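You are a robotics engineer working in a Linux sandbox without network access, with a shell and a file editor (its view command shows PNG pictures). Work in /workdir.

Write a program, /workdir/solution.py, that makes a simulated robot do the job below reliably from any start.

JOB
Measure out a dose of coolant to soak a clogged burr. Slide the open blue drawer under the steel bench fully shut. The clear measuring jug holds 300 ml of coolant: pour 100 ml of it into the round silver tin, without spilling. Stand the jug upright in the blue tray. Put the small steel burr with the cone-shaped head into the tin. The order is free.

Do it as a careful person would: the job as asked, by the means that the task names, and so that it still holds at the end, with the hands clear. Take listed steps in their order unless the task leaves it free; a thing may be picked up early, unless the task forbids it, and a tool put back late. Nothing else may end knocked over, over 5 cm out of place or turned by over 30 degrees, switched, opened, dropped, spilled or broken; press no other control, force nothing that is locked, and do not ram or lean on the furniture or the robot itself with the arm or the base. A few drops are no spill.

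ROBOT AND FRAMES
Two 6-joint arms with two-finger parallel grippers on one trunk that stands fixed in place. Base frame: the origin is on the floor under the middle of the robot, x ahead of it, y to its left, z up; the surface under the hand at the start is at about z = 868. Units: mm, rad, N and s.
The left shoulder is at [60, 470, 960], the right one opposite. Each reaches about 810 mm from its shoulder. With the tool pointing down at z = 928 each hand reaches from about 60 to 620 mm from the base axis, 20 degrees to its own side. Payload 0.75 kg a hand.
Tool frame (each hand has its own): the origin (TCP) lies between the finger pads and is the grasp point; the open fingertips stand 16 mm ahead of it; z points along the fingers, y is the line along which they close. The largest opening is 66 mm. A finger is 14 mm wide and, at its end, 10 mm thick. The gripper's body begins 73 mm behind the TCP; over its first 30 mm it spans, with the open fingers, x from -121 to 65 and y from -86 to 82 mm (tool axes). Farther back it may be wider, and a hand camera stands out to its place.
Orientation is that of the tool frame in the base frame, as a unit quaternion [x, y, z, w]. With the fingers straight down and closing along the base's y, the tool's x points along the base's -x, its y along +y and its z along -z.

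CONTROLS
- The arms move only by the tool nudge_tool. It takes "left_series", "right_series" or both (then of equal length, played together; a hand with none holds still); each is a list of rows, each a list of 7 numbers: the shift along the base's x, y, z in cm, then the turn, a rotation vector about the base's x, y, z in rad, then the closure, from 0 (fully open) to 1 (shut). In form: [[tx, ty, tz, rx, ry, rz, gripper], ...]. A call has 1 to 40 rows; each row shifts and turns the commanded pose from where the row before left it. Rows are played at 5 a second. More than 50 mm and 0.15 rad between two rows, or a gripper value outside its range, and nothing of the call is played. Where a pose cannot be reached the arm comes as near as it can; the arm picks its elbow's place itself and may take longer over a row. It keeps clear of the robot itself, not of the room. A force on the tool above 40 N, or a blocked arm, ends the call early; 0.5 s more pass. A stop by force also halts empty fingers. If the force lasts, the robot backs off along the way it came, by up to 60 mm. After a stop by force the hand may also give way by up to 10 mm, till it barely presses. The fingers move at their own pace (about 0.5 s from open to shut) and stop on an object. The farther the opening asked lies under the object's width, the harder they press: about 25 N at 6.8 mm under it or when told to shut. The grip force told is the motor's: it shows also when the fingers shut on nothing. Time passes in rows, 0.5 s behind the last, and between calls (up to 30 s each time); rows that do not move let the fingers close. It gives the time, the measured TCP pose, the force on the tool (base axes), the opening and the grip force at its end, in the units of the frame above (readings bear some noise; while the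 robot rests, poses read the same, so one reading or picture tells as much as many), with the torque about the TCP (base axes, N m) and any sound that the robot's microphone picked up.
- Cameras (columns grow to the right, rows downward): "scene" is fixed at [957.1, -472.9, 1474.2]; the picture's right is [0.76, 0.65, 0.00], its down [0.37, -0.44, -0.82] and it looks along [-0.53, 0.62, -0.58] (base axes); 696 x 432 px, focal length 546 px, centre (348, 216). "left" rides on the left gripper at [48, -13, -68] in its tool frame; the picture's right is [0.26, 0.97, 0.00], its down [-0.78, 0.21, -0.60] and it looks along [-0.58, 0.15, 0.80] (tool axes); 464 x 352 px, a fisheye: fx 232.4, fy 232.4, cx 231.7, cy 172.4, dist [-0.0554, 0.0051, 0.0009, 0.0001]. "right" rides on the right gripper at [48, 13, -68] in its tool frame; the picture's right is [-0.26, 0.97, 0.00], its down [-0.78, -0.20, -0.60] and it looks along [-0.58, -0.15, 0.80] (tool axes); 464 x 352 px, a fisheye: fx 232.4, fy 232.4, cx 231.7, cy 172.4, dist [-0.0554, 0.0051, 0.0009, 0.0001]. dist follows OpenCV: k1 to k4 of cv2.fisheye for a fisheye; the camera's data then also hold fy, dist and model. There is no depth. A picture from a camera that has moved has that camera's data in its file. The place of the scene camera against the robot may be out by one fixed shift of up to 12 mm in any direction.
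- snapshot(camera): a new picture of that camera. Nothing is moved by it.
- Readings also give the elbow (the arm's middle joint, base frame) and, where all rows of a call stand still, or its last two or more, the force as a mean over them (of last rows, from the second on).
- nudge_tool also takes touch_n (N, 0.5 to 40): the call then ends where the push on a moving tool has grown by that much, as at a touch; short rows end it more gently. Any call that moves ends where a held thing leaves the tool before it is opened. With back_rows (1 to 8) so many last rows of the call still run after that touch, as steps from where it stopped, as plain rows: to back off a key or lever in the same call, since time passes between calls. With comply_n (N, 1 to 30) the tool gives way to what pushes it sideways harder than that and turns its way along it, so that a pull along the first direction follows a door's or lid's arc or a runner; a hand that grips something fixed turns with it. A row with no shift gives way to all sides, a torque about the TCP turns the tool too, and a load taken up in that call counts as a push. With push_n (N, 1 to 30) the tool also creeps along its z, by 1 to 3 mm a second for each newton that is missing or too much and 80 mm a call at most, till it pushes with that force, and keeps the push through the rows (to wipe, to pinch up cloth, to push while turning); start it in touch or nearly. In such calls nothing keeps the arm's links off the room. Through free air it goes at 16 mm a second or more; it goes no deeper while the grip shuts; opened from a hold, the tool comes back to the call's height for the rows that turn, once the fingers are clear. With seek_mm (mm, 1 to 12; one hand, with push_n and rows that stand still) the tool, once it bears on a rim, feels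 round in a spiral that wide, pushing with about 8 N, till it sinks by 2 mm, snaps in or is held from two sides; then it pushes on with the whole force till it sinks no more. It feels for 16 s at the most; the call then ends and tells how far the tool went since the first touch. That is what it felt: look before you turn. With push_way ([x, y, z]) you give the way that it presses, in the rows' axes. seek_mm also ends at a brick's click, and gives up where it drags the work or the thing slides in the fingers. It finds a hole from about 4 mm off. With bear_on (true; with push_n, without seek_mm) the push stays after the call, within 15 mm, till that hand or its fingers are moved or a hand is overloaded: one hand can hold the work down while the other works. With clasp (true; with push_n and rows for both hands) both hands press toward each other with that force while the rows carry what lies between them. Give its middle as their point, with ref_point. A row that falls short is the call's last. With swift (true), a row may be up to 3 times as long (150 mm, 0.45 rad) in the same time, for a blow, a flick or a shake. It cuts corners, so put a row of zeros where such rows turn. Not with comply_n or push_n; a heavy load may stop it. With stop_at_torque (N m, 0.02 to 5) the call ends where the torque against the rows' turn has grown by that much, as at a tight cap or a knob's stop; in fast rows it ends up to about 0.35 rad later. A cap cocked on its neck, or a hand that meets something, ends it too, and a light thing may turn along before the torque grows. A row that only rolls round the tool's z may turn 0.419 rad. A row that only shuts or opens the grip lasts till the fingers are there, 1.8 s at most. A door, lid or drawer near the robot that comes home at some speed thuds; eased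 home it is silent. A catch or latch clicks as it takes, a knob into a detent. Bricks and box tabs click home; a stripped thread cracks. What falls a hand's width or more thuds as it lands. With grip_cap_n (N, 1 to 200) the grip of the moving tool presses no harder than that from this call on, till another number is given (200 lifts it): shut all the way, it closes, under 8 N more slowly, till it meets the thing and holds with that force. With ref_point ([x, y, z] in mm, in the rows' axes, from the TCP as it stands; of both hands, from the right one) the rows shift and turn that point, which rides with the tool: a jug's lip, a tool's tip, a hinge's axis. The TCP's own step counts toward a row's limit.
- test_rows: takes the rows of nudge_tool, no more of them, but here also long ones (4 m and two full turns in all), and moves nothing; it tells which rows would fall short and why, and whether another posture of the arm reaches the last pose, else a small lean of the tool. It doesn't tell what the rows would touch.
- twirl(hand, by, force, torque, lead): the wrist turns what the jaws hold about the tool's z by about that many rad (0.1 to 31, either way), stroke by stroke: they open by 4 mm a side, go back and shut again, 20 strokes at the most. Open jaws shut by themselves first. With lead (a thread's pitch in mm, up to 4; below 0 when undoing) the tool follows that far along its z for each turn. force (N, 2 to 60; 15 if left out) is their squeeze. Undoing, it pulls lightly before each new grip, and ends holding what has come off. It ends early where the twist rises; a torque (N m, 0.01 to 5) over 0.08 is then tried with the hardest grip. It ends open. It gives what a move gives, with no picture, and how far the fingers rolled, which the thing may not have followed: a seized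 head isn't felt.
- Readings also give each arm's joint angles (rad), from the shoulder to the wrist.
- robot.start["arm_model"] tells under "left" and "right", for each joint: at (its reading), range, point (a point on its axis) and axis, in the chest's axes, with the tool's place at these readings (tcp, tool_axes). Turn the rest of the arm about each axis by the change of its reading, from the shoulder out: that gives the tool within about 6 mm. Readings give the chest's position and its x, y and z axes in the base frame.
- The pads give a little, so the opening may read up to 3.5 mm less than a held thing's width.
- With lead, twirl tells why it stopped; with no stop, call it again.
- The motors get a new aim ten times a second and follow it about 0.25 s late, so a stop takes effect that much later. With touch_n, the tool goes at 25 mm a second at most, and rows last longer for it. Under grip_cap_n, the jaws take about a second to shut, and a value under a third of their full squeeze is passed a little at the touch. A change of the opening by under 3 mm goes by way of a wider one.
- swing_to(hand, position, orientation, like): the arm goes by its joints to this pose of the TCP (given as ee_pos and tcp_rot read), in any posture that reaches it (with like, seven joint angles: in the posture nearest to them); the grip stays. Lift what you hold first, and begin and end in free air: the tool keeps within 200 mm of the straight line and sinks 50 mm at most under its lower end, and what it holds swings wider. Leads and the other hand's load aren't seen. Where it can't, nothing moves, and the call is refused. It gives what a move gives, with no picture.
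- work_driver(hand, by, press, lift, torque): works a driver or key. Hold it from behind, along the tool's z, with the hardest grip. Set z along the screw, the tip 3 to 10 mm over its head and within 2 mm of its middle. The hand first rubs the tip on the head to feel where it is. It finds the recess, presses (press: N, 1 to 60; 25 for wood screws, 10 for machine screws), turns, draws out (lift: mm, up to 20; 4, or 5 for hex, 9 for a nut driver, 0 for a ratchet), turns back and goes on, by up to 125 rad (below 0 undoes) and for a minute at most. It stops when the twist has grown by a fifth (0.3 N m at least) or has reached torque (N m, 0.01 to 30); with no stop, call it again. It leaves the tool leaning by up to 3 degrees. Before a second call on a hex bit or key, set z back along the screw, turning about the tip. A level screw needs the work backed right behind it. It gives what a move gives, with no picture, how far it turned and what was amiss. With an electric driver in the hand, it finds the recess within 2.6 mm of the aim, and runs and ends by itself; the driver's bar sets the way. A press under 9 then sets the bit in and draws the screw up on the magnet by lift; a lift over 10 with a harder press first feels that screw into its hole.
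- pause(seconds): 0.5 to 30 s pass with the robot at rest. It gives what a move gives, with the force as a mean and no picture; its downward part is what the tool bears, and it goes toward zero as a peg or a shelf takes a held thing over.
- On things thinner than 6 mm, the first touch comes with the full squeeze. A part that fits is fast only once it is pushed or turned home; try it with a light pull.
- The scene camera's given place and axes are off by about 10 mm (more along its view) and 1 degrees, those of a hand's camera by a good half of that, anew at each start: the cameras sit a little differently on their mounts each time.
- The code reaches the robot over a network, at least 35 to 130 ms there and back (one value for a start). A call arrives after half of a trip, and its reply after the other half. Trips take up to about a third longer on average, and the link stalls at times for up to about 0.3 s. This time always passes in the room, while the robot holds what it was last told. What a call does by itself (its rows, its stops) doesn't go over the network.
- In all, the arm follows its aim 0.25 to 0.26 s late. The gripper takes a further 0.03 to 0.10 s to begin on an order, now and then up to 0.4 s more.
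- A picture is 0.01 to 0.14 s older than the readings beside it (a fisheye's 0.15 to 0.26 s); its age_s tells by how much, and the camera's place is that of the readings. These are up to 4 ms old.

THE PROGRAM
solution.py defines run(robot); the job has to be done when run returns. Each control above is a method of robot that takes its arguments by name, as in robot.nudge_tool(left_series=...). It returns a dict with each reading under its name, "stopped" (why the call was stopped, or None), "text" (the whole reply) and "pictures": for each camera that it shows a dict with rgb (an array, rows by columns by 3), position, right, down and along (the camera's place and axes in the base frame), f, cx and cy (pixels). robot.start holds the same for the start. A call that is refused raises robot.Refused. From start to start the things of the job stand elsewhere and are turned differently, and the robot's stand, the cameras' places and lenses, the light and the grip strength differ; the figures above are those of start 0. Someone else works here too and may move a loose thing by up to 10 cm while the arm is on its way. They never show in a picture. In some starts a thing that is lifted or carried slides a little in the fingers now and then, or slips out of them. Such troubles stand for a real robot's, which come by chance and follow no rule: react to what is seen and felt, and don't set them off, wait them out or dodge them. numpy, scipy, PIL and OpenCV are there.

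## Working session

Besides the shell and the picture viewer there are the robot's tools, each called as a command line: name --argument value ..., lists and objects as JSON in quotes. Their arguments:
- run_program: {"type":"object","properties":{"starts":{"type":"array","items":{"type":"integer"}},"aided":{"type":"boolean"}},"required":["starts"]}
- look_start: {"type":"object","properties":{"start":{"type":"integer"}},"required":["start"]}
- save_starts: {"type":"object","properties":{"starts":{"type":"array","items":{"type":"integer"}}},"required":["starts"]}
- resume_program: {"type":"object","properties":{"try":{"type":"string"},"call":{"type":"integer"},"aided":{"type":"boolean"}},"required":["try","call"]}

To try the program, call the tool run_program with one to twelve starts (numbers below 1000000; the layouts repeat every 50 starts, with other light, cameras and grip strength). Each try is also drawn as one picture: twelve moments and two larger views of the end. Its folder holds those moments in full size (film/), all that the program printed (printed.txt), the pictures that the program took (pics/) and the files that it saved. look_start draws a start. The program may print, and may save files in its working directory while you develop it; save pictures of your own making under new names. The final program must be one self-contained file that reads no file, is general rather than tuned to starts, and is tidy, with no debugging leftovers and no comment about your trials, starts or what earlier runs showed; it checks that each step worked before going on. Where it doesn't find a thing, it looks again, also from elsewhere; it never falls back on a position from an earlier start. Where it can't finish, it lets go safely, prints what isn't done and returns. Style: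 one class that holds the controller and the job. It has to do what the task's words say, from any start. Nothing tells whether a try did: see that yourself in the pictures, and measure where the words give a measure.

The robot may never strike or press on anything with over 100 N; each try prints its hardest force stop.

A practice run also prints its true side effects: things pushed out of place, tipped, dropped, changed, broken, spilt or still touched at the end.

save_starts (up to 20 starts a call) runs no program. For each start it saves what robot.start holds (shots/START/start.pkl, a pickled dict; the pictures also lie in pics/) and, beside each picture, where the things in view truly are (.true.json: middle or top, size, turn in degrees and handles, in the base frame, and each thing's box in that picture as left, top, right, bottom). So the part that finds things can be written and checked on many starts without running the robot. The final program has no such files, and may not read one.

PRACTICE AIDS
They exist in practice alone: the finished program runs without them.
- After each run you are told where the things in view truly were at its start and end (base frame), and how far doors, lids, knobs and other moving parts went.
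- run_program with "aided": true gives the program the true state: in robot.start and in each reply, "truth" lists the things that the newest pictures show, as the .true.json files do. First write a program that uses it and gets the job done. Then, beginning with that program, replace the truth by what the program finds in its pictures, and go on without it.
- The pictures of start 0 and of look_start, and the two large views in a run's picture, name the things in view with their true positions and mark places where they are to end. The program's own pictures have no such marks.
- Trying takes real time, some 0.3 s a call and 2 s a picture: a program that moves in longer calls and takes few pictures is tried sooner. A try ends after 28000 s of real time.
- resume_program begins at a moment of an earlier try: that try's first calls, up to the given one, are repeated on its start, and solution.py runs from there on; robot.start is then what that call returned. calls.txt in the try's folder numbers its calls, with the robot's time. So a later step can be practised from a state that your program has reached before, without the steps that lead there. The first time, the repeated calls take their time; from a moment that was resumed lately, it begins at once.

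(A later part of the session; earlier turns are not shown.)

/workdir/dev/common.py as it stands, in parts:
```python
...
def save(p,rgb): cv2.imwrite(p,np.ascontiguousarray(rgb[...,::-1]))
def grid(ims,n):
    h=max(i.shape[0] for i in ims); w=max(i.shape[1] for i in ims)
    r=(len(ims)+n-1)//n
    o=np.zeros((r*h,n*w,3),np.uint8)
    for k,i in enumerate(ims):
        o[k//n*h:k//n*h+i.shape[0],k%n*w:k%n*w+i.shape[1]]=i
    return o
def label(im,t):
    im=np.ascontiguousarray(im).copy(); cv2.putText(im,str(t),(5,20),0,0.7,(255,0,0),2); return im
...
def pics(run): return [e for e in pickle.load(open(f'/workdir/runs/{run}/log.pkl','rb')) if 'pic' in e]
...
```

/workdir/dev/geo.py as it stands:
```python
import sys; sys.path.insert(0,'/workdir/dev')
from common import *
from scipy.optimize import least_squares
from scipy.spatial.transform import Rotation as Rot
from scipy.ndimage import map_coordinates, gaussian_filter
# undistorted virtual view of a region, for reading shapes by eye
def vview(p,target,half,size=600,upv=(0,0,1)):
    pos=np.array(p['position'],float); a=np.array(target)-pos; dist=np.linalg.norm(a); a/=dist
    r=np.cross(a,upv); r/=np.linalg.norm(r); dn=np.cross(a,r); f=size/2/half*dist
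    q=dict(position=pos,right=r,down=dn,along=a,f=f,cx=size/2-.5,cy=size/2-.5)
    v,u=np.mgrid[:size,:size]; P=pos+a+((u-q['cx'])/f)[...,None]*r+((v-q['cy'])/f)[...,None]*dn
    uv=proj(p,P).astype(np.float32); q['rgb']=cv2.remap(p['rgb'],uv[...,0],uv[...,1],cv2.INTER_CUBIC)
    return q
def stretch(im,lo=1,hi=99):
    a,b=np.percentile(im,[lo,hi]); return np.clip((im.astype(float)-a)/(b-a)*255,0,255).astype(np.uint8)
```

```bash
cd /workdir; cut -c1-260 runs/014_start7/trace.txt
```

```text
  0   0.0 > survey []
  5   9.2 < spot [right,view,jug] -> True 
  5   9.2 < spot [right,view,tin] -> True 
  7  14.0 < spot [right,view,jug] -> True 
  7  14.0 < spot [right,view,tin] -> True 
  9  19.3 < spot [right,view,jug] -> True 
  9  19.3 < spot [right,view,tin] -> False 
 11  23.2 < spot [right,view,jug] -> True 
 11  23.2 < spot [right,view,tin] -> True 
 11  23.2 locate jug [-0.1  6.8  0. ] 3 tin [3.9 3.2 0. ] tray [-14.  -3.] -1 off [0. 0. 0. 0. 0. 0.] [ 0.1 -0.7  0.8  1.2 -0.9  0. ]
 11  23.2 < locate [right,[jug,tin],3] -> None None
 14  32.7 < spot [left,view,jug] -> True 
 14  32.7 < spot [left,view,tin] -> True 
 16  35.2 < spot [left,view,jug] -> True 
 16  35.2 < spot [left,view,tin] -> True 
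 18  39.1 < spot [left,view,jug] -> True 
 18  39.1 < spot [left,view,tin] -> True 
 18  39.1 locate jug [3.1 2.5 0. ] 1 tin [5.6 0.3 0. ] tray [-14.  -3.] -1 off [-0.3  0.1 -0.  -0.2  0.4  0.5] [-0.3 -0.6  0.8  1.1 -0.9  0.1]
 18  39.1 < locate [left,[jug,tin],3] -> None None
 23  46.6 tray jug [3.1 2.5 0. ] 1 tin [5.6 0.3 0. ] tray [ 6. -3.] 2 off [-0.3  0.1 -0.  -0.2  0.4  0.5] [-0.3 -0.6  0.8  1.1 -0.9  0.1]
 23  46.6 < locate_tray [] -> None None
 23  46.6 survey jug [3.1 2.5 0. ] 1 tin [5.6 0.3 0. ] tray [ 6. -3.] 2 off [-0.3  0.1 -0.  -0.2  0.4  0.5] [-0.3 -0.6  0.8  1.1 -0.9  0.1]
 23  46.6 < survey  -> None None
 23  46.6 > shut_drawer []
 25  50.6 < see_drawer [[330 180 835]] -> [300. 240. 835.] 
 27  51.9 < see_drawer [[300. 240. 835.]] -> [298. 250. 835.] 
 27  51.9 > push_drawer [[298. 250. 835.],12]
 28  53.4 < set_grip [left,0] -> None p=[ 267.  287. 1078.] e=[ 0. -3.  1.] r=[-0.3  0.2  0.1] w=0.1 F=[8.0, -5.9, 5.8]
 30  59.6 < move [left,([260. 100. 814.] yaw180 tilt150.0),80] -> None p=[260.  99. 813.] e=[ 0. -1. -1.] r=[ 0.3 -0.4 -0.2] w=0.1 F=[1.2, -3.5, 5.2]
 32  61.8 < move [left,([383. 100. 814.] yaw180 tilt150.0),14] -> stopped in row 3 (left hand): the force on the tool changed by as much as was asked; the commanded pose now lies on the row's line, as far along as the tool got p=[259. 102. 811.] e=[0. 0. 0.] r
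 33  62.5 < move [left,([260. 100. 814.] yaw180 tilt150.0),60] -> None p=[261. 101. 812.] e=[ 1.  1. -2.] r=[ 0.4 -0.1 -0. ] w=0.1 F=[3.7, -13.2, -5.9]
 34  64.5 < move [left,([260. 100. 924.] yaw180 tilt150.0)] -> None p=[259. 101. 920.] e=[-1.  1. -4.] r=[ 0.7  0.4 -0.1] w=0.1 F=[0.4, 1.3, -9.5]
 35  65.9 < set_grip [left,66] -> None p=[259. 101. 922.] e=[-1.  1. -2.] r=[0.5 0.3 0.2] w=65.6 F=[0.9, 2.3, -9.0]
 35  65.9 < push_drawer  -> True 
 37  69.7 < see_drawer [[348. 250. 835.]] -> [300. 270. 835.] 
 39  70.8 < see_drawer [[298. 250. 835.]] -> [296. 255. 835.] 
 39  70.8 > push_drawer [[296. 255. 835.],18]
 40  72.7 < set_grip [left,0] -> None p=[ 262.  300. 1078.] e=[-2.  1.  1.] r=[-0.1  0.2  0.1] w=0.2 F=[7.4, -5.9, 4.0]
 42  79.0 < move [left,([258. 105. 814.] yaw180 tilt150.0),80] -> None p=[258. 108. 816.] e=[0. 3. 2.] r=[ 0.1 -0.3 -0.1] w=0.2 F=[0.4, -4.2, 7.2]
 44  88.1 < move [left,([380. 105. 814.] yaw180 tilt150.0),14] -> stopped in row 38 (left hand): the force on the tool changed by as much as was asked; the commanded pose now lies on the row's line, as far along as the tool got p=[343. 101. 811.] e=[-0. -0. -0
 46  90.7 < move [left,([380. 105. 814.] yaw180 tilt150.0),14] -> stopped in row 6 (left hand): the force on the tool changed by as much as was asked; the commanded pose now lies on the row's line, as far along as the tool got p=[343. 101. 808.] e=[-1. -0. -0.
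 47  93.1 < move [left,([258. 105. 814.] yaw180 tilt150.0),60] -> None p=[258. 109. 810.] e=[-0.  4. -3.] r=[ 0.8  0.3 -0.2] w=0.2 F=[5.9, -13.2, -8.7]
 48  95.0 < move [left,([258. 105. 924.] yaw180 tilt150.0)] -> None p=[257. 107. 920.] e=[-1.  2. -4.] r=[0.4 0.5 0. ] w=0.2 F=[0.2, 1.5, -9.7]
 49  96.4 < set_grip [left,66] -> None p=[257. 107. 921.] e=[-1.  2. -3.] r=[0.3 0.5 0. ] w=65.9 F=[-0.1, 0.2, -8.2]
 49  96.4 < push_drawer  -> True 
 51 100.2 < see_drawer [[346. 255. 835.]] -> None 
 51 100.2 < shut_drawer  -> None 
 51 100.2 > put_burr []
 54 106.8 < burr_in [view,[ 473.  -305.7  880. ],220] -> ([ 457. -296.  880.] yaw180 tilt0.0) 
 56 109.2 < burr_in [view,[ 457.  -295.7  880. ],120] -> ([ 459. -300.  880.] yaw-172 tilt0.0) 
 56 109.2 > take_burr [([ 459. -300.  880.] yaw-172 tilt0.0)]
 58 111.5 < burr_in [view,[ 459.  -299.7  880. ],30] -> ([ 463. -300.  880.] yaw180 tilt0.0) 
 59 113.0 < set_grip [right,24] -> None p=[ 430. -301.  981.] e=[-0.  2.  1.] r=[0.1 0.3 0.6] w=23.7 F=[11.1, 7.0, -1.4]
 61 122.2 < move [right,([ 451. -300.  913.] yaw-0 tilt160.0),60] -> None p=[ 451. -301.  911.] e=[-1. -1. -1.] r=[-0.1  0.1 -0.1] w=23.7 F=[-0.4, -0.1, 5.8]
 62 124.2 < move [right,([ 458. -300.  887.] yaw-0 tilt160.0),25] -> None p=[ 456. -299.  898.] e=[-2.  0. 11.] r=[ 0.4 -0.9 -0.2] w=25.1 F=[-14.7, -3.3, 24.3]
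 63 125.0 < set_grip [right,0] -> None p=[ 459. -302.  898.] e=[ 0. -2. 11.] r=[ 0.4 -1.1 -0.3] w=9.1 F=[1.2, 0.0, -0.7]
 64 128.2 < move [right,([ 427. -300.  978.] yaw-0 tilt160.0),50] -> None p=[ 428. -299.  995.] e=[ 0.  1. 17.] r=[ 0.7 -1.   0.1] w=9.7 F=[1.3, 0.1, -9.3]
 64 128.2 < take_burr  -> True 
 64 128.2 > drop_burr []
 66 130.0 < spot [right,view,tin] -> True 
 70 136.6 < move [right,([ 493. -225.  908.] yaw-1 tilt180.0),40] -> None p=[ 491. -229.  910.] e=[-3. -4.  2.] r=[-0.5 -0.2 -0. ] w=9.7 F=[1.6, 0.8, 6.1]
 71 137.7 < set_grip [right,16] -> None p=[ 491. -230.  909.] e=[-3. -4.  1.] r=[-0.7 -0.   0.1] w=15.4 F=[-11.0, -6.6, 3.2]
 72 139.7 < move [right,([ 493. -225.  973.] yaw-1 tilt180.0),60] -> None p=[ 494. -223.  972.] e=[ 1.  3. -1.] r=[0.4 0.5 0.1] w=15.4 F=[0.6, 0.7, -8.1]
 72 139.7 < drop_burr  -> None 
 73 141.1 < set_grip [right,66] -> None p=[ 494. -222.  974.] e=[1. 3. 1.] r=[0.5 0.4 0.1] w=65.9 F=[9.3, 5.7, -4.2]
 75 143.7 < spot [right,view,tin] -> True 
 75 143.7 < burr_lies_in_tin [] -> True 
 75 143.7 < put_burr  -> None 
 75 143.7 > pour_dose []
 78 147.4 < spot [right,view,jug] -> True 
 78 147.4 < spot [right,view,tin] -> True 
 78 147.4 locate jug [4.  3.1 0. ] 1 tin [4.6 1.5 0. ] tray [ 6. -3.] 2 off [-0.4  0.1  0.  -0.2  0.4  0.3] [-0.3 -0.2  0.1  1.2 -0.6  0.3]
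 78 147.4 < locate [right,[jug,tin]] -> None None
 78 147.4 < best_grip [right] -> [right,grip[(0, 0)]] 
 79 149.1 > take_jug [right,grip[(0, 0)]]
 85 158.8 < fit_jug [right,([581. -30. 880.] yaw-166 tilt0.0),[10,10,4,0.03,0.03,0.08]] -> [([580. -30. 881.] yaw-166 tilt1.3),0.49] 
 86 159.8 < set_grip [right,66] -> None p=[459. -58. 994.] e=[-3.  1. -3.] r=[ 0.7  1.6 -0.3] w=65.9 F=[-6.3, -9.1, -2.3]
 87 161.4 < move [right,([492. -51. 973.] yaw-166 tilt130.0),60] -> None p=[492. -48. 974.] e=[-1.  3.  2.] r=[ 1.3  0.3 -0.1] w=65.9 F=[-10.6, -12.2, 0.2]
 89 164.5 < move [right,([522. -43. 947.] yaw-166 tilt130.0),30] -> None p=[519. -42. 946.] e=[-3.  1. -0.] r=[ 0.3 -0.1 -0. ] w=65.9 F=[-12.0, -13.7, 1.2]
 91 166.6 < set_grip [right,0] -> None p=[522. -44. 947.] e=[ 0. -0.  0.] r=[-0.5  0.3  0.1] w=21.8 F=[-5.4, -4.4, 3.1]
 92 168.2 < bear [right,4.00] -> None p=[526. -43. 950.] e=[4. 1. 3.] r=[-0.1 -0.7  0.4] w=21.8 F=[-10.1, -13.8, -5.1]
 93 170.2 < move [right,([507. -57. 982.] yaw-166 tilt130.0),40] -> None p=[512. -55. 980.] e=[ 5.  2. -1.] r=[-0.3 -1.   0.3] w=21.8 F=[13.4, 16.2, -8.7]
 94 170.2 < fit_jug [right,([579. -39. 916.] yaw-166 tilt1.0),[8,8,8,0.08,0.08,0.08]] -> [([583. -38. 912.] yaw-165 tilt1.4),0.35] 
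 94 170.2 < see_hold [right] -> None tool-in-jug d=[4.5 0.  3. ] r=[-0.8  0.8 -0.5] est centre [569. -40. 985.] ([583. -38. 912.] yaw-165 tilt1.4) w=21.8 TRUE jug [564.0, -46.0, 984.0] yaw -167.0 tilt 1 foot 910.0
 94 170.2 < take_jug  -> None tool-in-jug d=[4.5 0.  3. ] r=[-0.8  0.8 -0.5] est centre [569. -40. 985.] ([583. -38. 912.] yaw-165 tilt1.4) w=21.8 TRUE jug [564.0, -46.0, 984.0] yaw -167.0 tilt 1 foot 910.0
100 189.1 < spot [left,view,tin] -> True 
100 189.1 > trickle [1.82,0.07,([ 495. -227.  879.] yaw-0 tilt0.7)]
105 194.7 < gauge [([ 495. -227.  879.] yaw-0 tilt0.7)] -> [0.00,194.70] tool-in-jug d=[4.5 0.  3. ] r=[-0.8  0.8 -0.5] est centre [ 522. -342. 1009.] ([ 536. -392.  957.] yaw-83 tilt54.7) w=21.8 TRUE jug [523.0, -346.0, 1013.0] yaw -85.0 tilt 55 foot 897.0
107 195.5 < gauge [([ 495. -227.  879.] yaw-0 tilt0.7)] -> [0.00,195.50] tool-in-jug d=[4.5 0.  3. ] r=[-0.8  0.8 -0.5] est centre [ 522. -342. 1007.] ([ 536. -392.  955.] yaw-83 tilt55.4) w=21.8 TRUE jug [522.0, -345.0, 1011.0] yaw -85.0 tilt 55 foot 895.0
109 196.4 < gauge [([ 495. -227.  879.] yaw-0 tilt0.7)] -> [0.00,196.40] tool-in-jug d=[4.5 0.  3. ] r=[-0.8  0.8 -0.5] est centre [ 522. -340. 1007.] ([ 536. -391.  956.] yaw-83 tilt56.1) w=21.8 TRUE jug [522.0, -343.0, 1011.0] yaw -85.0 tilt 56 foot 895.0
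111 197.3 < gauge [([ 495. -227.  879.] yaw-0 tilt0.7)] -> [0.00,197.30] tool-in-jug d=[4.5 0.  3. ] r=[-0.8  0.8 -0.5] est centre [ 522. -340. 1007.] ([ 537. -391.  956.] yaw-83 tilt57.0) w=21.8 TRUE jug [522.0, -343.0, 1011.0] yaw -85.0 tilt 57 foot 895.0
113 198.2 < gauge [([ 495. -227.  879.] yaw-0 tilt0.7)] -> [0.00,198.20] tool-in-jug d=[4.5 0.  3. ] r=[-0.8  0.8 -0.5] est centre [ 522. -338. 1006.] ([ 537. -391.  956.] yaw-83 tilt57.8) w=21.8 TRUE jug [522.0, -341.0, 1010.0] yaw -85.0 tilt 58 foot 895.0
115 199.0 < gauge [([ 495. -227.  879.] yaw-0 tilt0.7)] -> [0.00,199.00] tool-in-jug d=[4.5 0.  3. ] r=[-0.8  0.8 -0.5] est centre [ 520. -337. 1003.] ([ 535. -391.  954.] yaw-82 tilt58.7) w=21.8 TRUE jug [521.0, -341.0, 1007.0] yaw -85.0 tilt 59 foot 892.0
117 199.9 < gauge [([ 495. -227.  879.] yaw-0 tilt0.7)] -> [0.00,199.90] tool-in-jug d=[4.5 0.  3. ] r=[-0.8  0.8 -0.5] est centre [ 520. -336. 1002.] ([ 535. -390.  954.] yaw-82 tilt59.5) w=21.8 TRUE jug [521.0, -340.0, 1007.0] yaw -85.0 tilt 59 foot 892.0
119 200.8 < gauge [([ 495. -227.  879.] yaw-0 tilt0.7)] -> [0.00,200.80] tool-in-jug d=[4.5 0.  3. ] r=[-0.8  0.8 -0.5] est centre [ 521. -336. 1002.] ([ 536. -390.  955.] yaw-83 tilt60.4) w=21.8 TRUE jug [521.0, -339.0, 1007.0] yaw -86.0 tilt 60 foot 892.0
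121 201.6 < gauge [([ 495. -227.  879.] yaw-0 tilt0.7)] -> [0.00,201.60] tool-in-jug d=[4.5 0.  3. ] r=[-0.8  0.8 -0.5] est centre [ 520. -335. 1003.] ([ 535. -390.  957.] yaw-83 tilt61.0) w=21.8 TRUE jug [520.0, -338.0, 1008.0] yaw -86.0 tilt 61 foot 893.0
123 202.5 < gauge [([ 495. -227.  879.] yaw-0 tilt0.7)] -> [0.53,202.50] tool-in-jug d=[4.5 0.  3. ] r=[-0.8  0.8 -0.5] est centre [ 520. -335. 1005.] ([ 535. -391.  960.] yaw-83 tilt61.9) w=21.8 TRUE jug [520.0, -338.0, 1010.0] yaw -86.0 tilt 62 foot 895.0
125 203.6 < gauge [([ 495. -227.  879.] yaw-0 tilt0.7)] -> [9.57,203.60] tool-in-jug d=[4.5 0.  3. ] r=[-0.8  0.8 -0.5] est centre [ 519. -335. 1008.] ([ 535. -391.  963.] yaw-83 tilt62.9) w=21.8 TRUE jug [519.0, -338.0, 1012.0] yaw -86.0 tilt 63 foot 898.0
127 204.4 < gauge [([ 495. -227.  879.] yaw-0 tilt0.7)] -> [29.48,204.40] tool-in-jug d=[4.5 0.  3. ] r=[-0.8  0.8 -0.5] est centre [ 520. -335. 1010.] ([ 536. -392.  966.] yaw-84 tilt63.6) w=21.8 TRUE jug [520.0, -337.0, 1014.0] yaw -87.0 tilt 63 foot 900.0
129 205.3 < gauge [([ 495. -227.  879.] yaw-0 tilt0.7)] -> [41.90,205.30] tool-in-jug d=[4.5 0.  3. ] r=[-0.8  0.8 -0.5] est centre [ 519. -335. 1013.] ([ 535. -392.  970.] yaw-84 tilt64.0) w=21.8 TRUE jug [519.0, -337.0, 1018.0] yaw -87.0 tilt 64 foot 904.0
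131 206.2 < gauge [([ 495. -227.  879.] yaw-0 tilt0.7)] -> [55.11,206.20] tool-in-jug d=[4.5 0.  3. ] r=[-0.8  0.8 -0.5] est centre [ 520. -333. 1014.] ([ 536. -390.  970.] yaw-84 tilt64.0) w=21.8 TRUE jug [519.0, -336.0, 1018.0] yaw -87.0 tilt 64 foot 904.0
133 207.0 < gauge [([ 495. -227.  879.] yaw-0 tilt0.7)] -> [59.83,207.00] tool-in-jug d=[4.5 0.  3. ] r=[-0.8  0.8 -0.5] est centre [ 519. -333. 1010.] ([ 536. -390.  967.] yaw-84 tilt64.0) w=21.8 TRUE jug [519.0, -336.0, 1014.0] yaw -87.0 tilt 64 foot 901.0
135 207.9 < gauge [([ 495. -227.  879.] yaw-0 tilt0.7)] -> [62.69,207.90] tool-in-jug d=[4.5 0.  3. ] r=[-0.8  0.8 -0.5] est centre [ 519. -333. 1015.] ([ 536. -390.  972.] yaw-85 tilt64.0) w=21.8 TRUE jug [519.0, -336.0, 1020.0] yaw -88.0 tilt 64 foot 906.0
137 208.8 < gauge [([ 495. -227.  879.] yaw-0 tilt0.7)] -> [69.74,208.80] tool-in-jug d=[4.5 0.  3. ] r=[-0.8  0.8 -0.5] est centre [ 520. -334. 1016.] ([ 536. -392.  973.] yaw-85 tilt64.7) w=21.8 TRUE jug [520.0, -337.0, 1020.0] yaw -88.0 tilt 64 foot 906.0
139 209.7 < gauge [([ 495. -227.  879.] yaw-0 tilt0.7)] -> [76.02,209.70] tool-in-jug d=[4.5 0.  3. ] r=[-0.8  0.8 -0.5] est centre [ 519. -333. 1013.] ([ 535. -391.  971.] yaw-85 tilt64.6) w=21.8 TRUE jug [519.0, -336.0, 1017.0] yaw -87.0 tilt 65 foot 904.0
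141 210.5 < gauge [([ 495. -227.  879.] yaw-0 tilt0.7)] -> [80.06,210.50] tool-in-jug d=[4.5 0.  3. ] r=[-0.8  0.8 -0.5] est centre [ 520. -332. 1015.] ([ 536. -390.  972.] yaw-85 tilt64.6) w=21.8 TRUE jug [519.0, -335.0, 1019.0] yaw -88.0 tilt 64 foot 905.0
143 211.4 < gauge [([ 495. -227.  879.] yaw-0 tilt0.7)] -> [77.81,211.40] tool-in-jug d=[4.5 0.  3. ] r=[-0.8  0.8 -0.5] est centre [ 520. -332. 1015.] ([ 536. -390.  972.] yaw-85 tilt64.7) w=21.8 TRUE jug [520.0, -335.0, 1019.0] yaw -88.0 tilt 65 foot 905.0
145 212.2 < gauge [([ 495. -227.  879.] yaw-0 tilt0.7)] -> [87.23,212.20] tool-in-jug d=[4.5 0.  3. ] r=[-0.8  0.8 -0.5] est centre [ 519. -333. 1015.] ([ 536. -391.  973.] yaw-85 tilt65.5) w=21.8 TRUE jug [519.0, -336.0, 1019.0] yaw -88.0 tilt 65 foot 906.0
147 213.2 < gauge [([ 495. -227.  879.] yaw-0 tilt0.7)] -> [69.52,213.20] tool-in-jug d=[4.5 0.  3. ] r=[-0.8  0.8 -0.5] est centre [ 520. -333. 1015.] ([ 537. -391.  974.] yaw-85 tilt65.5) w=21.8 TRUE jug [520.0, -335.0, 1020.0] yaw -88.0 tilt 65 foot 907.0
149 214.1 < gauge [([ 495. -227.  879.] yaw-0 tilt0.7)] -> [77.97,214.10] tool-in-jug d=[4.5 0.  3. ] r=[-0.8  0.8 -0.5] est centre [ 519. -332. 1017.] ([ 536. -391.  975.] yaw-85 tilt65.8) w=21.8 TRUE jug [519.0, -335.0, 1021.0] yaw -88.0 tilt 66 foot 908.0
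151 215.0 < gauge [([ 495. -227.  879.] yaw-0 tilt0.7)] -> [79.91,215.00] tool-in-jug d=[4.5 0.  3. ] r=[-0.8  0.8 -0.5] est centre [ 519. -333. 1017.] ([ 536. -392.  976.] yaw-85 tilt66.4) w=21.8 TRUE jug [519.0, -335.0, 1021.0] yaw -88.0 tilt 66 foot 909.0
153 215.8 < gauge [([ 495. -227.  879.] yaw-0 tilt0.7)] -> [80.39,215.80] tool-in-jug d=[4.5 0.  3. ] r=[-0.8  0.8 -0.5] est centre [ 518. -332. 1018.] ([ 535. -391.  977.] yaw-84 tilt66.3) w=21.8 TRUE jug [518.0, -334.0, 1022.0] yaw -88.0 tilt 66 foot 910.0
155 216.7 < gauge [([ 495. -227.  879.] yaw-0 tilt0.7)] -> [75.47,216.70] tool-in-jug d=[4.5 0.  3. ] r=[-0.8  0.8 -0.5] est centre [ 518. -330. 1018.] ([ 535. -389.  977.] yaw-85 tilt66.4) w=21.8 TRUE jug [518.0, -333.0, 1022.0] yaw -88.0 tilt 66 foot 910.0
157 217.6 < gauge [([ 495. -227.  879.] yaw-0 tilt0.7)] -> [79.28,217.60] tool-in-jug d=[4.5 0.  3. ] r=[-0.8  0.8 -0.5] est centre [ 519. -332. 1019.] ([ 536. -391.  979.] yaw-85 tilt67.3) w=21.8 TRUE jug [519.0, -334.0, 1023.0] yaw -88.0 tilt 67 foot 911.0
159 218.4 < gauge [([ 495. -227.  879.] yaw-0 tilt0.7)] -> [80.99,218.40] tool-in-jug d=[4.5 0.  3. ] r=[-0.8  0.8 -0.5] est centre [ 519. -332. 1020.] ([ 536. -392.  980.] yaw-86 tilt67.5) w=21.8 TRUE jug [519.0, -334.0, 1024.0] yaw -89.0 tilt 67 foot 912.0
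161 219.6 < gauge [([ 495. -227.  879.] yaw-0 tilt0.7)] -> [80.64,219.60] tool-in-jug d=[4.5 0.  3. ] r=[-0.8  0.8 -0.5] est centre [ 519. -331. 1022.] ([ 536. -390.  982.] yaw-86 tilt67.6) w=21.7 TRUE jug [519.0, -333.0, 1026.0] yaw -89.0 tilt 68 foot 914.0
163 220.4 < gauge [([ 495. -227.  879.] yaw-0 tilt0.7)] -> [94.51,220.40] tool-in-jug d=[4.5 0.  3. ] r=[-0.8  0.8 -0.5] est centre [ 519. -331. 1019.] ([ 536. -391.  979.] yaw-85 tilt67.8) w=21.7 TRUE jug [519.0, -333.0, 1023.0] yaw -88.0 tilt 68 foot 911.0
164 223.1 < trickle  -> None 
166 225.7 < gauge [([ 495. -227.  879.] yaw-0 tilt0.7)] -> [152.04,225.70] tool-in-jug d=[4.5 0.  3. ] r=[-0.8  0.8 -0.5] est centre [ 526. -352. 1035.] ([ 537. -387.  972.] yaw-83 tilt39.8) w=21.6 TRUE jug [528.0, -360.0, 1031.0] yaw -85.0 tilt 44 foot 916.0
167 225.7 < gauge [([ 495. -227.  879.] yaw-0 tilt0.7)] -> [152.37,225.70] tool-in-jug d=[4.5 0.  3. ] r=[-0.8  0.8 -0.5] est centre [ 526. -352. 1035.] ([ 537. -387.  972.] yaw-83 tilt39.8) w=21.6 TRUE jug [528.0, -360.0, 1031.0] yaw -85.0 tilt 44 foot 916.0
168 225.7 < gauge [([ 495. -227.  879.] yaw-0 tilt0.7)] -> [152.14,225.70] tool-in-jug d=[4.5 0.  3. ] r=[-0.8  0.8 -0.5] est centre [ 526. -352. 1035.] ([ 537. -387.  972.] yaw-83 tilt39.8) w=21.6 TRUE jug [528.0, -360.0, 1031.0] yaw -85.0 tilt 44 foot 916.0
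168 225.7 < pour_dose  -> None 
168 225.7 > stow_jug []
168 225.7 > stand_for [left]
172 246.9 < fit_jug [right,([489. -55. 915.] yaw158 tilt3.6),[8,8,8,0.08,0.08,0.08]] -> [([487. -54. 917.] yaw158 tilt3.2),0.13] 
172 246.9 < see_hold [right] -> None tool-in-jug d=[4.5 0.  3. ] r=[-0.8  0.8 -0.5] est centre [482. -49. 988.] ([489. -55. 915.] yaw158 tilt3.6) w=21.7 TRUE jug [474.0, -52.0, 967.0] yaw 156.0 tilt 17 foot 873.0
172 246.9 > put_jug [right,([483. -50. 880.] yaw156 tilt0.0)]
173 248.4 < move [right,([417. -20. 962.] yaw155 tilt129.2),40] -> None p=[415. -22. 971.] e=[-2. -1.  9.] r=[-0.8  1.4  2.1] w=21.8 F=[0.0, 3.7, 7.3]
175 251.1 < move [right,([417. -20. 942.] yaw155 tilt129.2),20] -> None p=[413. -18. 947.] e=[-4.  3.  4.] r=[-0.5 -0.6  1.3] w=21.9 F=[1.7, 17.2, 13.8]
176 252.1 < move [right,([417. -20. 936.] yaw155 tilt129.2),20] -> None p=[414. -19. 944.] e=[-2.  2.  7.] r=[ 0.1 -0.4  0.9] w=22.1 F=[0.7, 13.3, 13.8]
177 253.6 < bear [right,0] -> None p=[410. -21. 936.] e=[-6. -1. -8.] r=[0.3 2.  0.4] w=21.7 F=[-1.0, 5.7, 10.4]
178 254.8 < set_grip [right,66] -> None p=[411. -25. 924.] e=[ -5.  -4. -20.] r=[-0.5  2.9 -0.2] w=66.1 F=[-4.1, -7.2, 2.8]
179 257.4 < move [right,([360.   5. 994.] yaw155 tilt129.2),50] -> None p=[357.   4. 976.] e=[ -3.  -1. -18.] r=[-0.5  2.5 -0.4] w=66.1 F=[-6.9, -27.5, -4.4]
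180 258.4 < set_grip [right,66] -> None p=[357.   4. 977.] e=[ -3.  -0. -18.] r=[-0.5  2.5 -0.4] w=66.1 F=[-6.7, -26.3, -3.3]
180 258.4 < release [right,([483. -50. 880.] yaw156 tilt0.0)] -> None p=[357.   4. 977.] e=[ -3.  -0. -18.] r=[-0.5  2.5 -0.4] w=66.1 F=[-6.7, -26.3, -3.3]
180 258.4 < put_jug  -> None TRUE jug [488.0, -62.0, 952.0] yaw 152.0 tilt 0 foot 880.0
180 258.4 < stand_for  -> None 
186 269.5 tray jug [-16.5  18.1   0. ] 4 tin [4.5 1.6 0. ] tray [ 6. -3.] 2 off [-0.4 -0.   0.1 -0.1  0.4  0.3] [-0.3 -0.2  0.1  1.2 -0.6  0.3]
186 269.5 < locate_tray [] -> None None
189 275.5 < spot [left,view,jug] -> True 
189 275.5 < spot [left,view,tin] -> True 
191 278.7 < spot [left,view,jug] -> True 
191 278.7 < spot [left,view,tin] -> True 
193 283.8 < spot [left,view,jug] -> True 
193 283.8 < spot [left,view,tin] -> True 
193 283.8 locate jug [3.6 1.4 0. ] 0 tin [4.3 2.3 0. ] tray [ 6. -3.] 2 off [-0.3  0.   0.1 -0.4  0.4  0.6] [-0.2 -0.1  0.1  1.2 -0.6  0.3]
193 283.8 < locate [left,[jug,tin]] -> None None
193 283.8 < best_grip [left] -> [left,grip[(0, 0)]] 
194 285.6 > take_jug [left,grip[(0, 0)]]
198 292.2 < fit_jug [left,([503. -67. 880.] yaw152 tilt0.0),[10,10,4,0.03,0.03,0.08]] -> [([507. -67. 885.] yaw153 tilt1.0),0.46] 
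199 293.3 < set_grip [left,66] -> None p=[397.  -9. 997.] e=[1. 1. 0.] r=[-0.  -0.2  0.6] w=65.9 F=[0.7, 1.2, -9.1]
200 294.8 < move [left,([426. -24. 975.] yaw152 tilt130.0),60] -> None p=[424. -27. 977.] e=[-1. -3.  2.] r=[-0.5  0.2 -0.2] w=65.9 F=[-10.1, 16.5, -1.4]
202 298.0 < move [left,([453. -39. 949.] yaw152 tilt130.0),30] -> None p=[452. -39. 953.] e=[-1. -0.  4.] r=[-0.3  0.2  0.2] w=65.9 F=[-10.8, 16.9, 1.3]
205 300.8 < set_grip [left,0] -> None p=[452. -36. 943.] e=[-1.  3. -7.] r=[0.3 0.6 0.3] w=22.0 F=[-5.1, 8.1, 2.9]
206 302.4 < bear [left,2.48] -> None p=[454. -38. 947.] e=[ 1.  1. -2.] r=[0.2 0.1 0.1] w=22.0 F=[-5.6, 9.9, 0.0]
207 304.4 < move [left,([441. -23. 984.] yaw152 tilt130.0),40] -> None p=[443. -24. 984.] e=[ 2. -1.  0.] r=[ 0.  -0.7 -0. ] w=22.0 F=[13.4, -20.9, -6.1]
208 304.4 < fit_jug [left,([504. -56. 920.] yaw152 tilt0.7),[8,8,8,0.08,0.08,0.08]] -> [([505. -58. 916.] yaw151 tilt0.3),0.38] 
208 304.4 < see_hold [left] -> None tool-in-jug d=[2.7 0.4 3.2] r=[-0.4  0.4  0.7] est centre [494. -52. 989.] ([505. -58. 916.] yaw151 tilt0.3) w=22.0 TRUE jug [490.0, -54.0, 988.0] yaw 151.0 tilt 4 foot 908.0
208 304.4 < take_jug  -> None tool-in-jug d=[2.7 0.4 3.2] r=[-0.4  0.4  0.7] est centre [494. -52. 989.] ([505. -58. 916.] yaw151 tilt0.3) w=22.0 TRUE jug [490.0, -54.0, 988.0] yaw 151.0 tilt 4 foot 908.0
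212 317.4 < fit_jug [left,([588. 288. 950.] yaw97 tilt1.5),[8,8,8,0.08,0.08,0.08]] -> [([588. 292. 950.] yaw97 tilt0.5),0.44] 
212 317.4 < see_hold [left] -> None tool-in-jug d=[-2.2  0.2  3.7] r=[ 0.2 -0.4  0.6] est centre [ 587.  305. 1023.] ([588. 292. 950.] yaw97 tilt0.5) w=22.0 TRUE jug [587.0, 298.0, 1021.0] yaw 96.0 tilt 6 foot 940.0
212 317.4 > put_jug [left,([590. 290. 884.] yaw96 tilt0.0)]
213 319.6 < move [left,([583. 356. 967.] yaw97 tilt130.4),40] -> None p=[584. 355. 971.] e=[ 1. -1.  4.] r=[-0.6 -0.   0.5] w=21.6 F=[-6.6, 1.9, 4.3]
215 322.4 < move [left,([583. 356. 947.] yaw97 tilt130.4),20] -> None p=[584. 355. 948.] e=[ 1. -0.  1.] r=[-0.1  0.1 -0.5] w=21.8 F=[3.7, 2.2, 6.6]
216 323.3 < move [left,([583. 356. 941.] yaw97 tilt130.4),20] -> None p=[585. 355. 947.] e=[ 2. -0.  6.] r=[-0.8 -0.2  0.3] w=21.8 F=[14.6, 5.8, 13.1]
217 324.9 < bear [left,0] -> None p=[584. 357. 945.] e=[ 1.  2. -2.] r=[-0.1  0.1  0.4] w=21.7 F=[-9.7, 1.2, 6.8]
218 326.9 < set_grip [left,66] -> None p=[584. 358. 945.] e=[ 1.  2. -2.] r=[0.1 0.1 0.2] w=66.0 F=[5.3, 0.5, 0.5]
219 329.6 < move [left,([576. 416. 998.] yaw97 tilt130.4),50] -> None p=[574. 417. 990.] e=[-2.  1. -9.] r=[ 1.1  1.1 -0.6] w=66.0 F=[-0.3, -1.0, -8.8]
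220 330.6 < set_grip [left,66] -> None p=[574. 417. 991.] e=[-2.  1. -8.] r=[ 1.   1.  -0.6] w=66.0 F=[-0.4, -1.9, -7.5]
220 330.6 < release [left,([590. 290. 884.] yaw96 tilt0.0)] -> None p=[574. 417. 991.] e=[-2.  1. -8.] r=[ 1.   1.  -0.6] w=66.0 F=[-0.4, -1.9, -7.5]
220 330.6 < put_jug  -> None TRUE jug [591.0, 291.0, 956.0] yaw 96.0 tilt 0 foot 884.0
223 335.9 < spot [left,view,jug] -> True 
225 340.1 < spot [left,view,jug] -> True 
225 340.1 locate jug [-0.1  0.9  4. ] 2 tin [4.1 2.8 0. ] tray [ 6. -3.] 3 off [-0.3  0.   0.2 -0.4  0.4  0.5] [-0.2 -0.1  0.1  1.2 -0.7  0.4]
225 340.1 < locate [left,[jug]] -> None None
237 358.1 > stow_jug []
250 378.8 > stow_jug []
263 399.3 > let_go []
264 400.3 < set_grip [left,66] -> None p=[ 379.  297. 1145.] e=[-0.  0. -2.] r=[0.  0.1 0.1] w=66.0 F=[3.2, -1.9, 2.6]
266 403.4 < set_grip [right,66] -> None p=[ 309. -451. 1130.] e=[-1. -0. -1.] r=[-0.   0.2 -0.1] w=66.1 F=[1.6, 2.4, 2.4]
267 404.1 < let_go  -> None 
```

View /workdir/runs/014_start7/film.png

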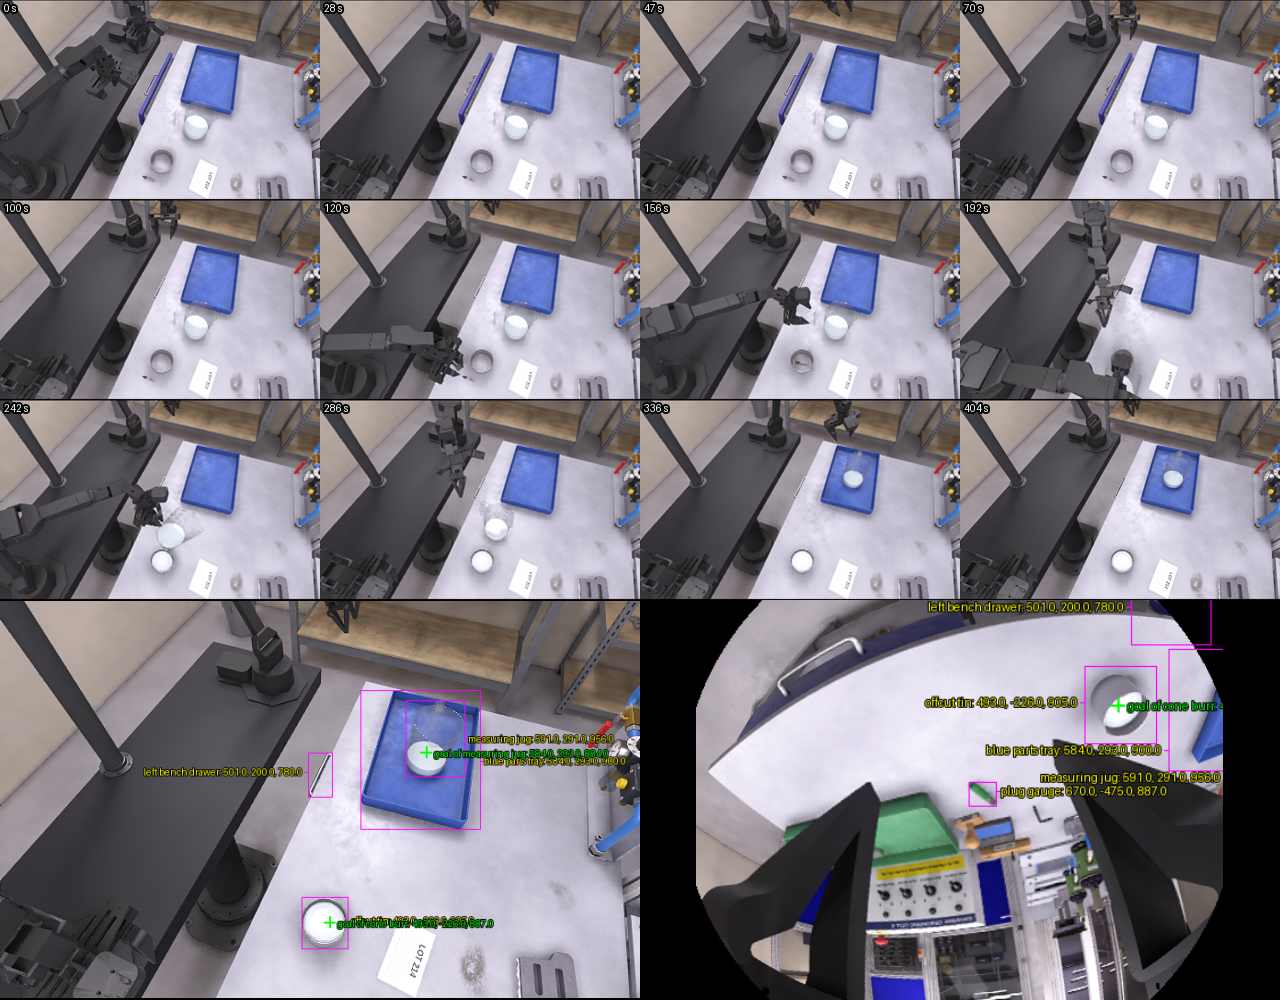

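```bash
cd /workdir; grep -n -E "take_jug|put_jug|see_hold|trickle|best_grip" runs/014_start8/trace.txt | cut -c1-250 | head -20; sed -n '/> pour_dose/,$p' runs/014_start8/trace.txt | grep -v spot | sed -n 20,44p | cut -c1-200; cd dev; python - <<'E'
from vis import *
L=pics('014_start7'); G=[e for e in L if e['tag']=='trickle' and e['cam']=='left']
ims=[]
for i in (0,10,12,14,17,20,22,25,29,30):
    e=G[i]; p=e['pic']; v=vview(p,np.array([493,-226,935.]),75,300); ims.append(label(v['rgb'],e['n']))
save('a.png',grid(ims,5))
E
```

```text
83: 93 176.4 < best_grip [right] -> [left,grip[(1, 6)]] 
84: 94 183.9 > take_jug [left,grip[(1, 6)]]
93:108 201.8 < see_hold [left] -> None tool-in-jug d=[0. 0. 0.] r=[0. 0. 0.] est centre [547. -40. 969.] ([535. -39. 896.] yaw-14 tilt2.4) w=7.9 TRUE jug [569.0, -49.0, 960.0] yaw 0.0 tilt 8 foot 875.0
94:108 201.8 < take_jug  -> None tool-in-jug d=[0. 0. 0.] r=[0. 0. 0.] est centre [547. -40. 969.] ([535. -39. 896.] yaw-14 tilt2.4) w=7.9 TRUE jug [569.0, -49.0, 960.0] yaw 0.0 tilt 8 foot 875.0
99:124 223.1 < see_hold [left] -> None tool-in-jug d=[-1.6  2.7 -2.3] r=[-5.  -1.6 -5. ] est centre [474.  51. 984.] ([477.  67. 912.] yaw-79 tilt4.8) w=5.5 TRUE jug [477.0, 22.0, 967.0] yaw -68.0 tilt 4 foot 890.0
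100:124 223.1 > put_jug [left,([472.  70. 880.] yaw-84 tilt0.0)]
108:132 234.9 < put_jug  -> None TRUE jug [475.0, 36.0, 952.0] yaw -73.0 tilt 0 foot 880.0
116:137 247.7 < best_grip [right] -> [right,grip[(0, 0)]] 
117:138 249.5 > take_jug [right,grip[(0, 0)]]
126:155 274.6 < see_hold [right] -> None tool-in-jug d=[ 2.9 -1.2 -1.4] r=[-1.   1.   0.7] est centre [468.  60. 957.] ([464.  73. 885.] yaw-71 tilt1.0) w=21.7 TRUE jug [468.0, 48.0, 956.0] yaw -72.0 tilt 1 foot 882.0
127:155 274.6 < take_jug  -> None tool-in-jug d=[ 2.9 -1.2 -1.4] r=[-1.   1.   0.7] est centre [468.  60. 957.] ([464.  73. 885.] yaw-71 tilt1.0) w=21.7 TRUE jug [468.0, 48.0, 956.0] yaw -72.0 tilt 1 foot 882.0
134:184 318.9 < see_hold [right] -> None tool-in-jug d=[ 2.3 -0.2 -0.8] r=[-0.6  0.5 -1.3] est centre [493. -42. 991.] ([507. -48. 919.] yaw158 tilt1.8) w=21.7 TRUE jug [486.0, -52.0, 989.0] yaw 155.0 tilt 2 foot 913.0
135:184 318.9 > put_jug [right,([502. -50. 880.] yaw156 tilt0.0)]
143:190 329.1 < put_jug  -> None TRUE jug [485.0, -52.0, 952.0] yaw 154.0 tilt 0 foot 880.0
155:203 355.5 < best_grip [left] -> [left,grip[(0, 0)]] 
156:204 357.4 > take_jug [left,grip[(0, 0)]]
165:217 374.9 < see_hold [left] -> None tool-in-jug d=[ 2.3  1.  -0.8] r=[ 0.5  1.3 -0.3] est centre [490. -33. 988.] ([502. -37. 915.] yaw156 tilt1.0) w=22.0 TRUE jug [484.0, -44.0, 987.0] yaw 155.0 tilt 1 foot 913.0
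166:217 374.9 < take_jug  -> None tool-in-jug d=[ 2.3  1.  -0.8] r=[ 0.5  1.3 -0.3] est centre [490. -33. 988.] ([502. -37. 915.] yaw156 tilt1.0) w=22.0 TRUE jug [484.0, -44.0, 987.0] yaw 155.0 tilt 1 foot 913.0
168:220 384.7 < see_hold [left] -> None tool-in-jug d=[ 3.   0.3 -1.4] r=[0.4 1.5 1. ] est centre [ 680.  357. 1032.] ([693. 360. 959.] yaw-163 tilt0.8) w=22.0 TRUE jug [679.0, 342.0, 1032.0] yaw -163.0 tilt 2 foot 956.0
169:220 384.7 > put_jug [left,([690. 360. 884.] yaw-161 tilt0.0)]
124 223.1 < see_hold [left] -> None tool-in-jug d=[-1.6  2.7 -2.3] r=[-5.  -1.6 -5. ] est centre [474.  51. 984.] ([477.  67. 912.] yaw-79 tilt4.8) w=5.5 TRUE jug [477.0, 22.0, 967.0] yaw -68.0 tilt 4
124 223.1 > put_jug [left,([472.  70. 880.] yaw-84 tilt0.0)]
125 224.8 < move [left,([ 530.   50. 1017.] yaw91 tilt132.6),40] -> None p=[ 530.   50. 1022.] e=[-0.  1.  4.] r=[-0.7 -0.   0.1] w=5.5 F=[-20.5, 10.0, -6.8]
128 228.3 < move [left,([530.  50. 997.] yaw91 tilt132.6),20] -> None p=[ 529.   49. 1021.] e=[-0. -1. 23.] r=[-1.3 -1.3  0.5] w=5.5 F=[29.4, -15.2, 15.0]
129 230.0 < bear [left,0] -> None p=[ 532.   54. 1022.] e=[2. 5. 1.] r=[ 1.  -0.8  0.2] w=5.5 F=[28.0, -11.6, 11.2]
130 231.2 < set_grip [left,36] -> None p=[ 530.   53. 1021.] e=[ 0.  3. -0.] r=[ 1.1 -0.9  0.1] w=35.4 F=[11.2, -5.8, 4.4]
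131 233.8 < move [left,([ 539.  108. 1075.] yaw91 tilt132.6),50] -> None p=[ 540.  111. 1062.] e=[  2.   3. -13.] r=[1.8 0.2 0.2] w=35.4 F=[32.8, -15.0, 8.2]
132 234.9 < set_grip [left,66] -> None p=[ 539.  111. 1063.] e=[  0.   3. -12.] r=[ 1.9  0.3 -0.2] w=65.6 F=[-8.2, 2.4, -8.2]
132 234.9 < release [left,([472.  70. 880.] yaw-84 tilt0.0)] -> None p=[ 539.  111. 1063.] e=[  0.   3. -12.] r=[ 1.9  0.3 -0.2] w=65.6 F=[-8.2, 2.4, -8.2]
132 234.9 < put_jug  -> None TRUE jug [475.0, 36.0, 952.0] yaw -73.0 tilt 0 foot 880.0
132 234.9 < stand_for  -> None 
137 247.7 locate jug [-0.6  9.8  0. ] 3 tin [7.7 9.  0. ] tray [12. 13.] 3 off [ 0.2  0.1  0.3 -4.2  1.   0.7] [ 0.6  0.3 -0.6  0.9 -2.5  0.2]
137 247.7 < locate [right,[jug,tin]] -> None None
137 247.7 < best_grip [right] -> [right,grip[(0, 0)]] 
138 249.5 > take_jug [right,grip[(0, 0)]]
143 260.9 < fit_jug [right,([471.  58. 880.] yaw-70 tilt0.0),[10,10,4,0.03,0.03,0.08]] -> [([473.  60. 880.] yaw-72 tilt1.0),0.64] 
144 262.1 < set_grip [right,66] -> None p=[511. -57. 996.] e=[-1. -1. -0.] r=[ 0.   0.2 -0.2] w=66.0 F=[-26.4, -11.9, -4.5]
145 263.8 < move [right,([502. -26. 971.] yaw-70 tilt130.0),60] -> None p=[502. -25. 963.] e=[ 1.  1. -8.] r=[-0.3  0.9 -0.2] w=66.0 F=[-26.7, -16.1, -1.9]
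148 267.9 < move [right,([491.   3. 945.] yaw-70 tilt130.0),30] -> None p=[498.   2. 944.] e=[ 7. -1. -1.] r=[ 0.2 -0.3 -0.9] w=66.0 F=[6.7, 2.2, 3.9]
150 270.0 < set_grip [right,0] -> None p=[488.   2. 945.] e=[-4. -0. -0.] r=[-0.3  0.5  0.9] w=21.8 F=[33.5, 20.6, -0.5]
152 272.5 < bear [right,4.00] -> None p=[488.   8. 947.] e=[-1.  1.  2.] r=[ 0.5  0.4 -0.1] w=21.7 F=[-18.8, -12.8, -2.3]
154 274.6 < move [right,([478. -12. 980.] yaw-70 tilt130.0),40] -> stopped in row 4 (right hand): the force on the tool passed its limit at 40 N (the readings are from after the stop); the commanded p
155 274.6 < fit_jug [right,([462.  70. 885.] yaw-70 tilt1.4),[8,8,8,0.08,0.08,0.08]] -> [([464.  73. 885.] yaw-71 tilt1.0),0.34] 
155 274.6 < see_hold [right] -> None tool-in-jug d=[ 2.9 -1.2 -1.4] r=[-1.   1.   0.7] est centre [468.  60. 957.] ([464.  73. 885.] yaw-71 tilt1.0) w=21.7 TRUE jug [468.0, 48.0, 956.0] yaw -72.0 tilt
155 274.6 < take_jug  -> None tool-in-jug d=[ 2.9 -1.2 -1.4] r=[-1.   1.   0.7] est centre [468.  60. 957.] ([464.  73. 885.] yaw-71 tilt1.0) w=21.7 TRUE jug [468.0, 48.0, 956.0] yaw -72.0 tilt 1 foot
```

View /workdir/dev/a.png

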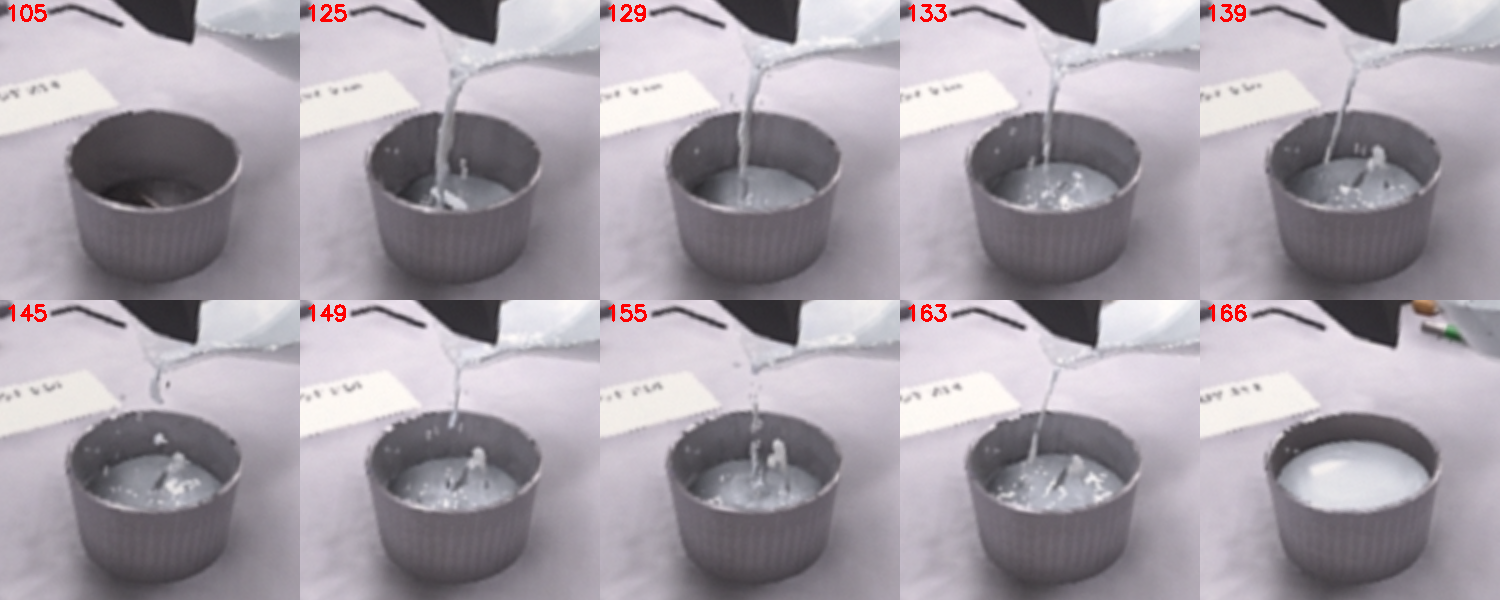

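```bash
cd /workdir
sed -n 84,93p runs/014_start8/trace.txt | cut -c1-200; cd dev; python - <<'E'
from vis import *
L=pics('014_start8'); G=[e for e in L if e['tag'] in('take_jug','stand_for')][:3]
L7=[e for e in pics('014_start7') if e['n'] in (94,172,212)]
save('a.png',grid([label(e['pic']['rgb'],e['n']) for e in G+L7],3))
E
```

```text
 94 183.9 > take_jug [left,grip[(1, 6)]]
100 191.7 < fit_jug [left,([528. -37. 880.] yaw-14 tilt0.0),[10,10,4,0.03,0.03,0.08]] -> [([530. -33. 880.] yaw-15 tilt0.4),0.52] 
101 193.0 < set_grip [left,36] -> None p=[ 515.   28. 1061.] e=[ 1.  1. -2.] r=[-0.  -0.1  0.3] w=35.7 F=[7.9, -10.5, 2.8]
102 194.6 < move [left,([ 545.   20. 1033.] yaw161 tilt135.0),60] -> None p=[ 544.   21. 1035.] e=[-0.  0.  2.] r=[-0.4  0.  -0.2] w=35.7 F=[-20.4, 20.5, -7.2]
103 197.0 < move [left,([ 571.   11. 1005.] yaw161 tilt135.0),30] -> None p=[ 570.   10. 1006.] e=[-1. -1.  1.] r=[0.1 0.  0.3] w=35.6 F=[-24.9, 26.2, -7.5]
104 198.2 < set_grip [left,0] -> None p=[ 569.    8. 1008.] e=[-2. -3.  3.] r=[-0.7  0.3  0.3] w=12.6 F=[-23.6, 23.3, -6.2]
105 199.9 < bear [left,4.00] -> None p=[ 573.    7. 1009.] e=[ 2. -4.  4.] r=[-1.9 -0.2  0.4] w=12.0 F=[-8.4, 5.7, -4.5]
107 201.8 < move [left,([ 556.   24. 1040.] yaw161 tilt135.0),40] -> stopped in row 3 (left hand): the force on the tool passed its limit at 40 N (the readings are from after the stop); the commanded 
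108 201.8 < fit_jug [left,([535. -39. 896.] yaw-14 tilt2.4),[8,8,8,0.08,0.08,0.08]] -> [([537. -35. 896.] yaw-16 tilt3.6),0.08] 
108 201.8 < see_hold [left] -> None tool-in-jug d=[0. 0. 0.] r=[0. 0. 0.] est centre [547. -40. 969.] ([535. -39. 896.] yaw-14 tilt2.4) w=7.9 TRUE jug [569.0, -49.0, 960.0] yaw 0.0 tilt 8 foot 875.0
```

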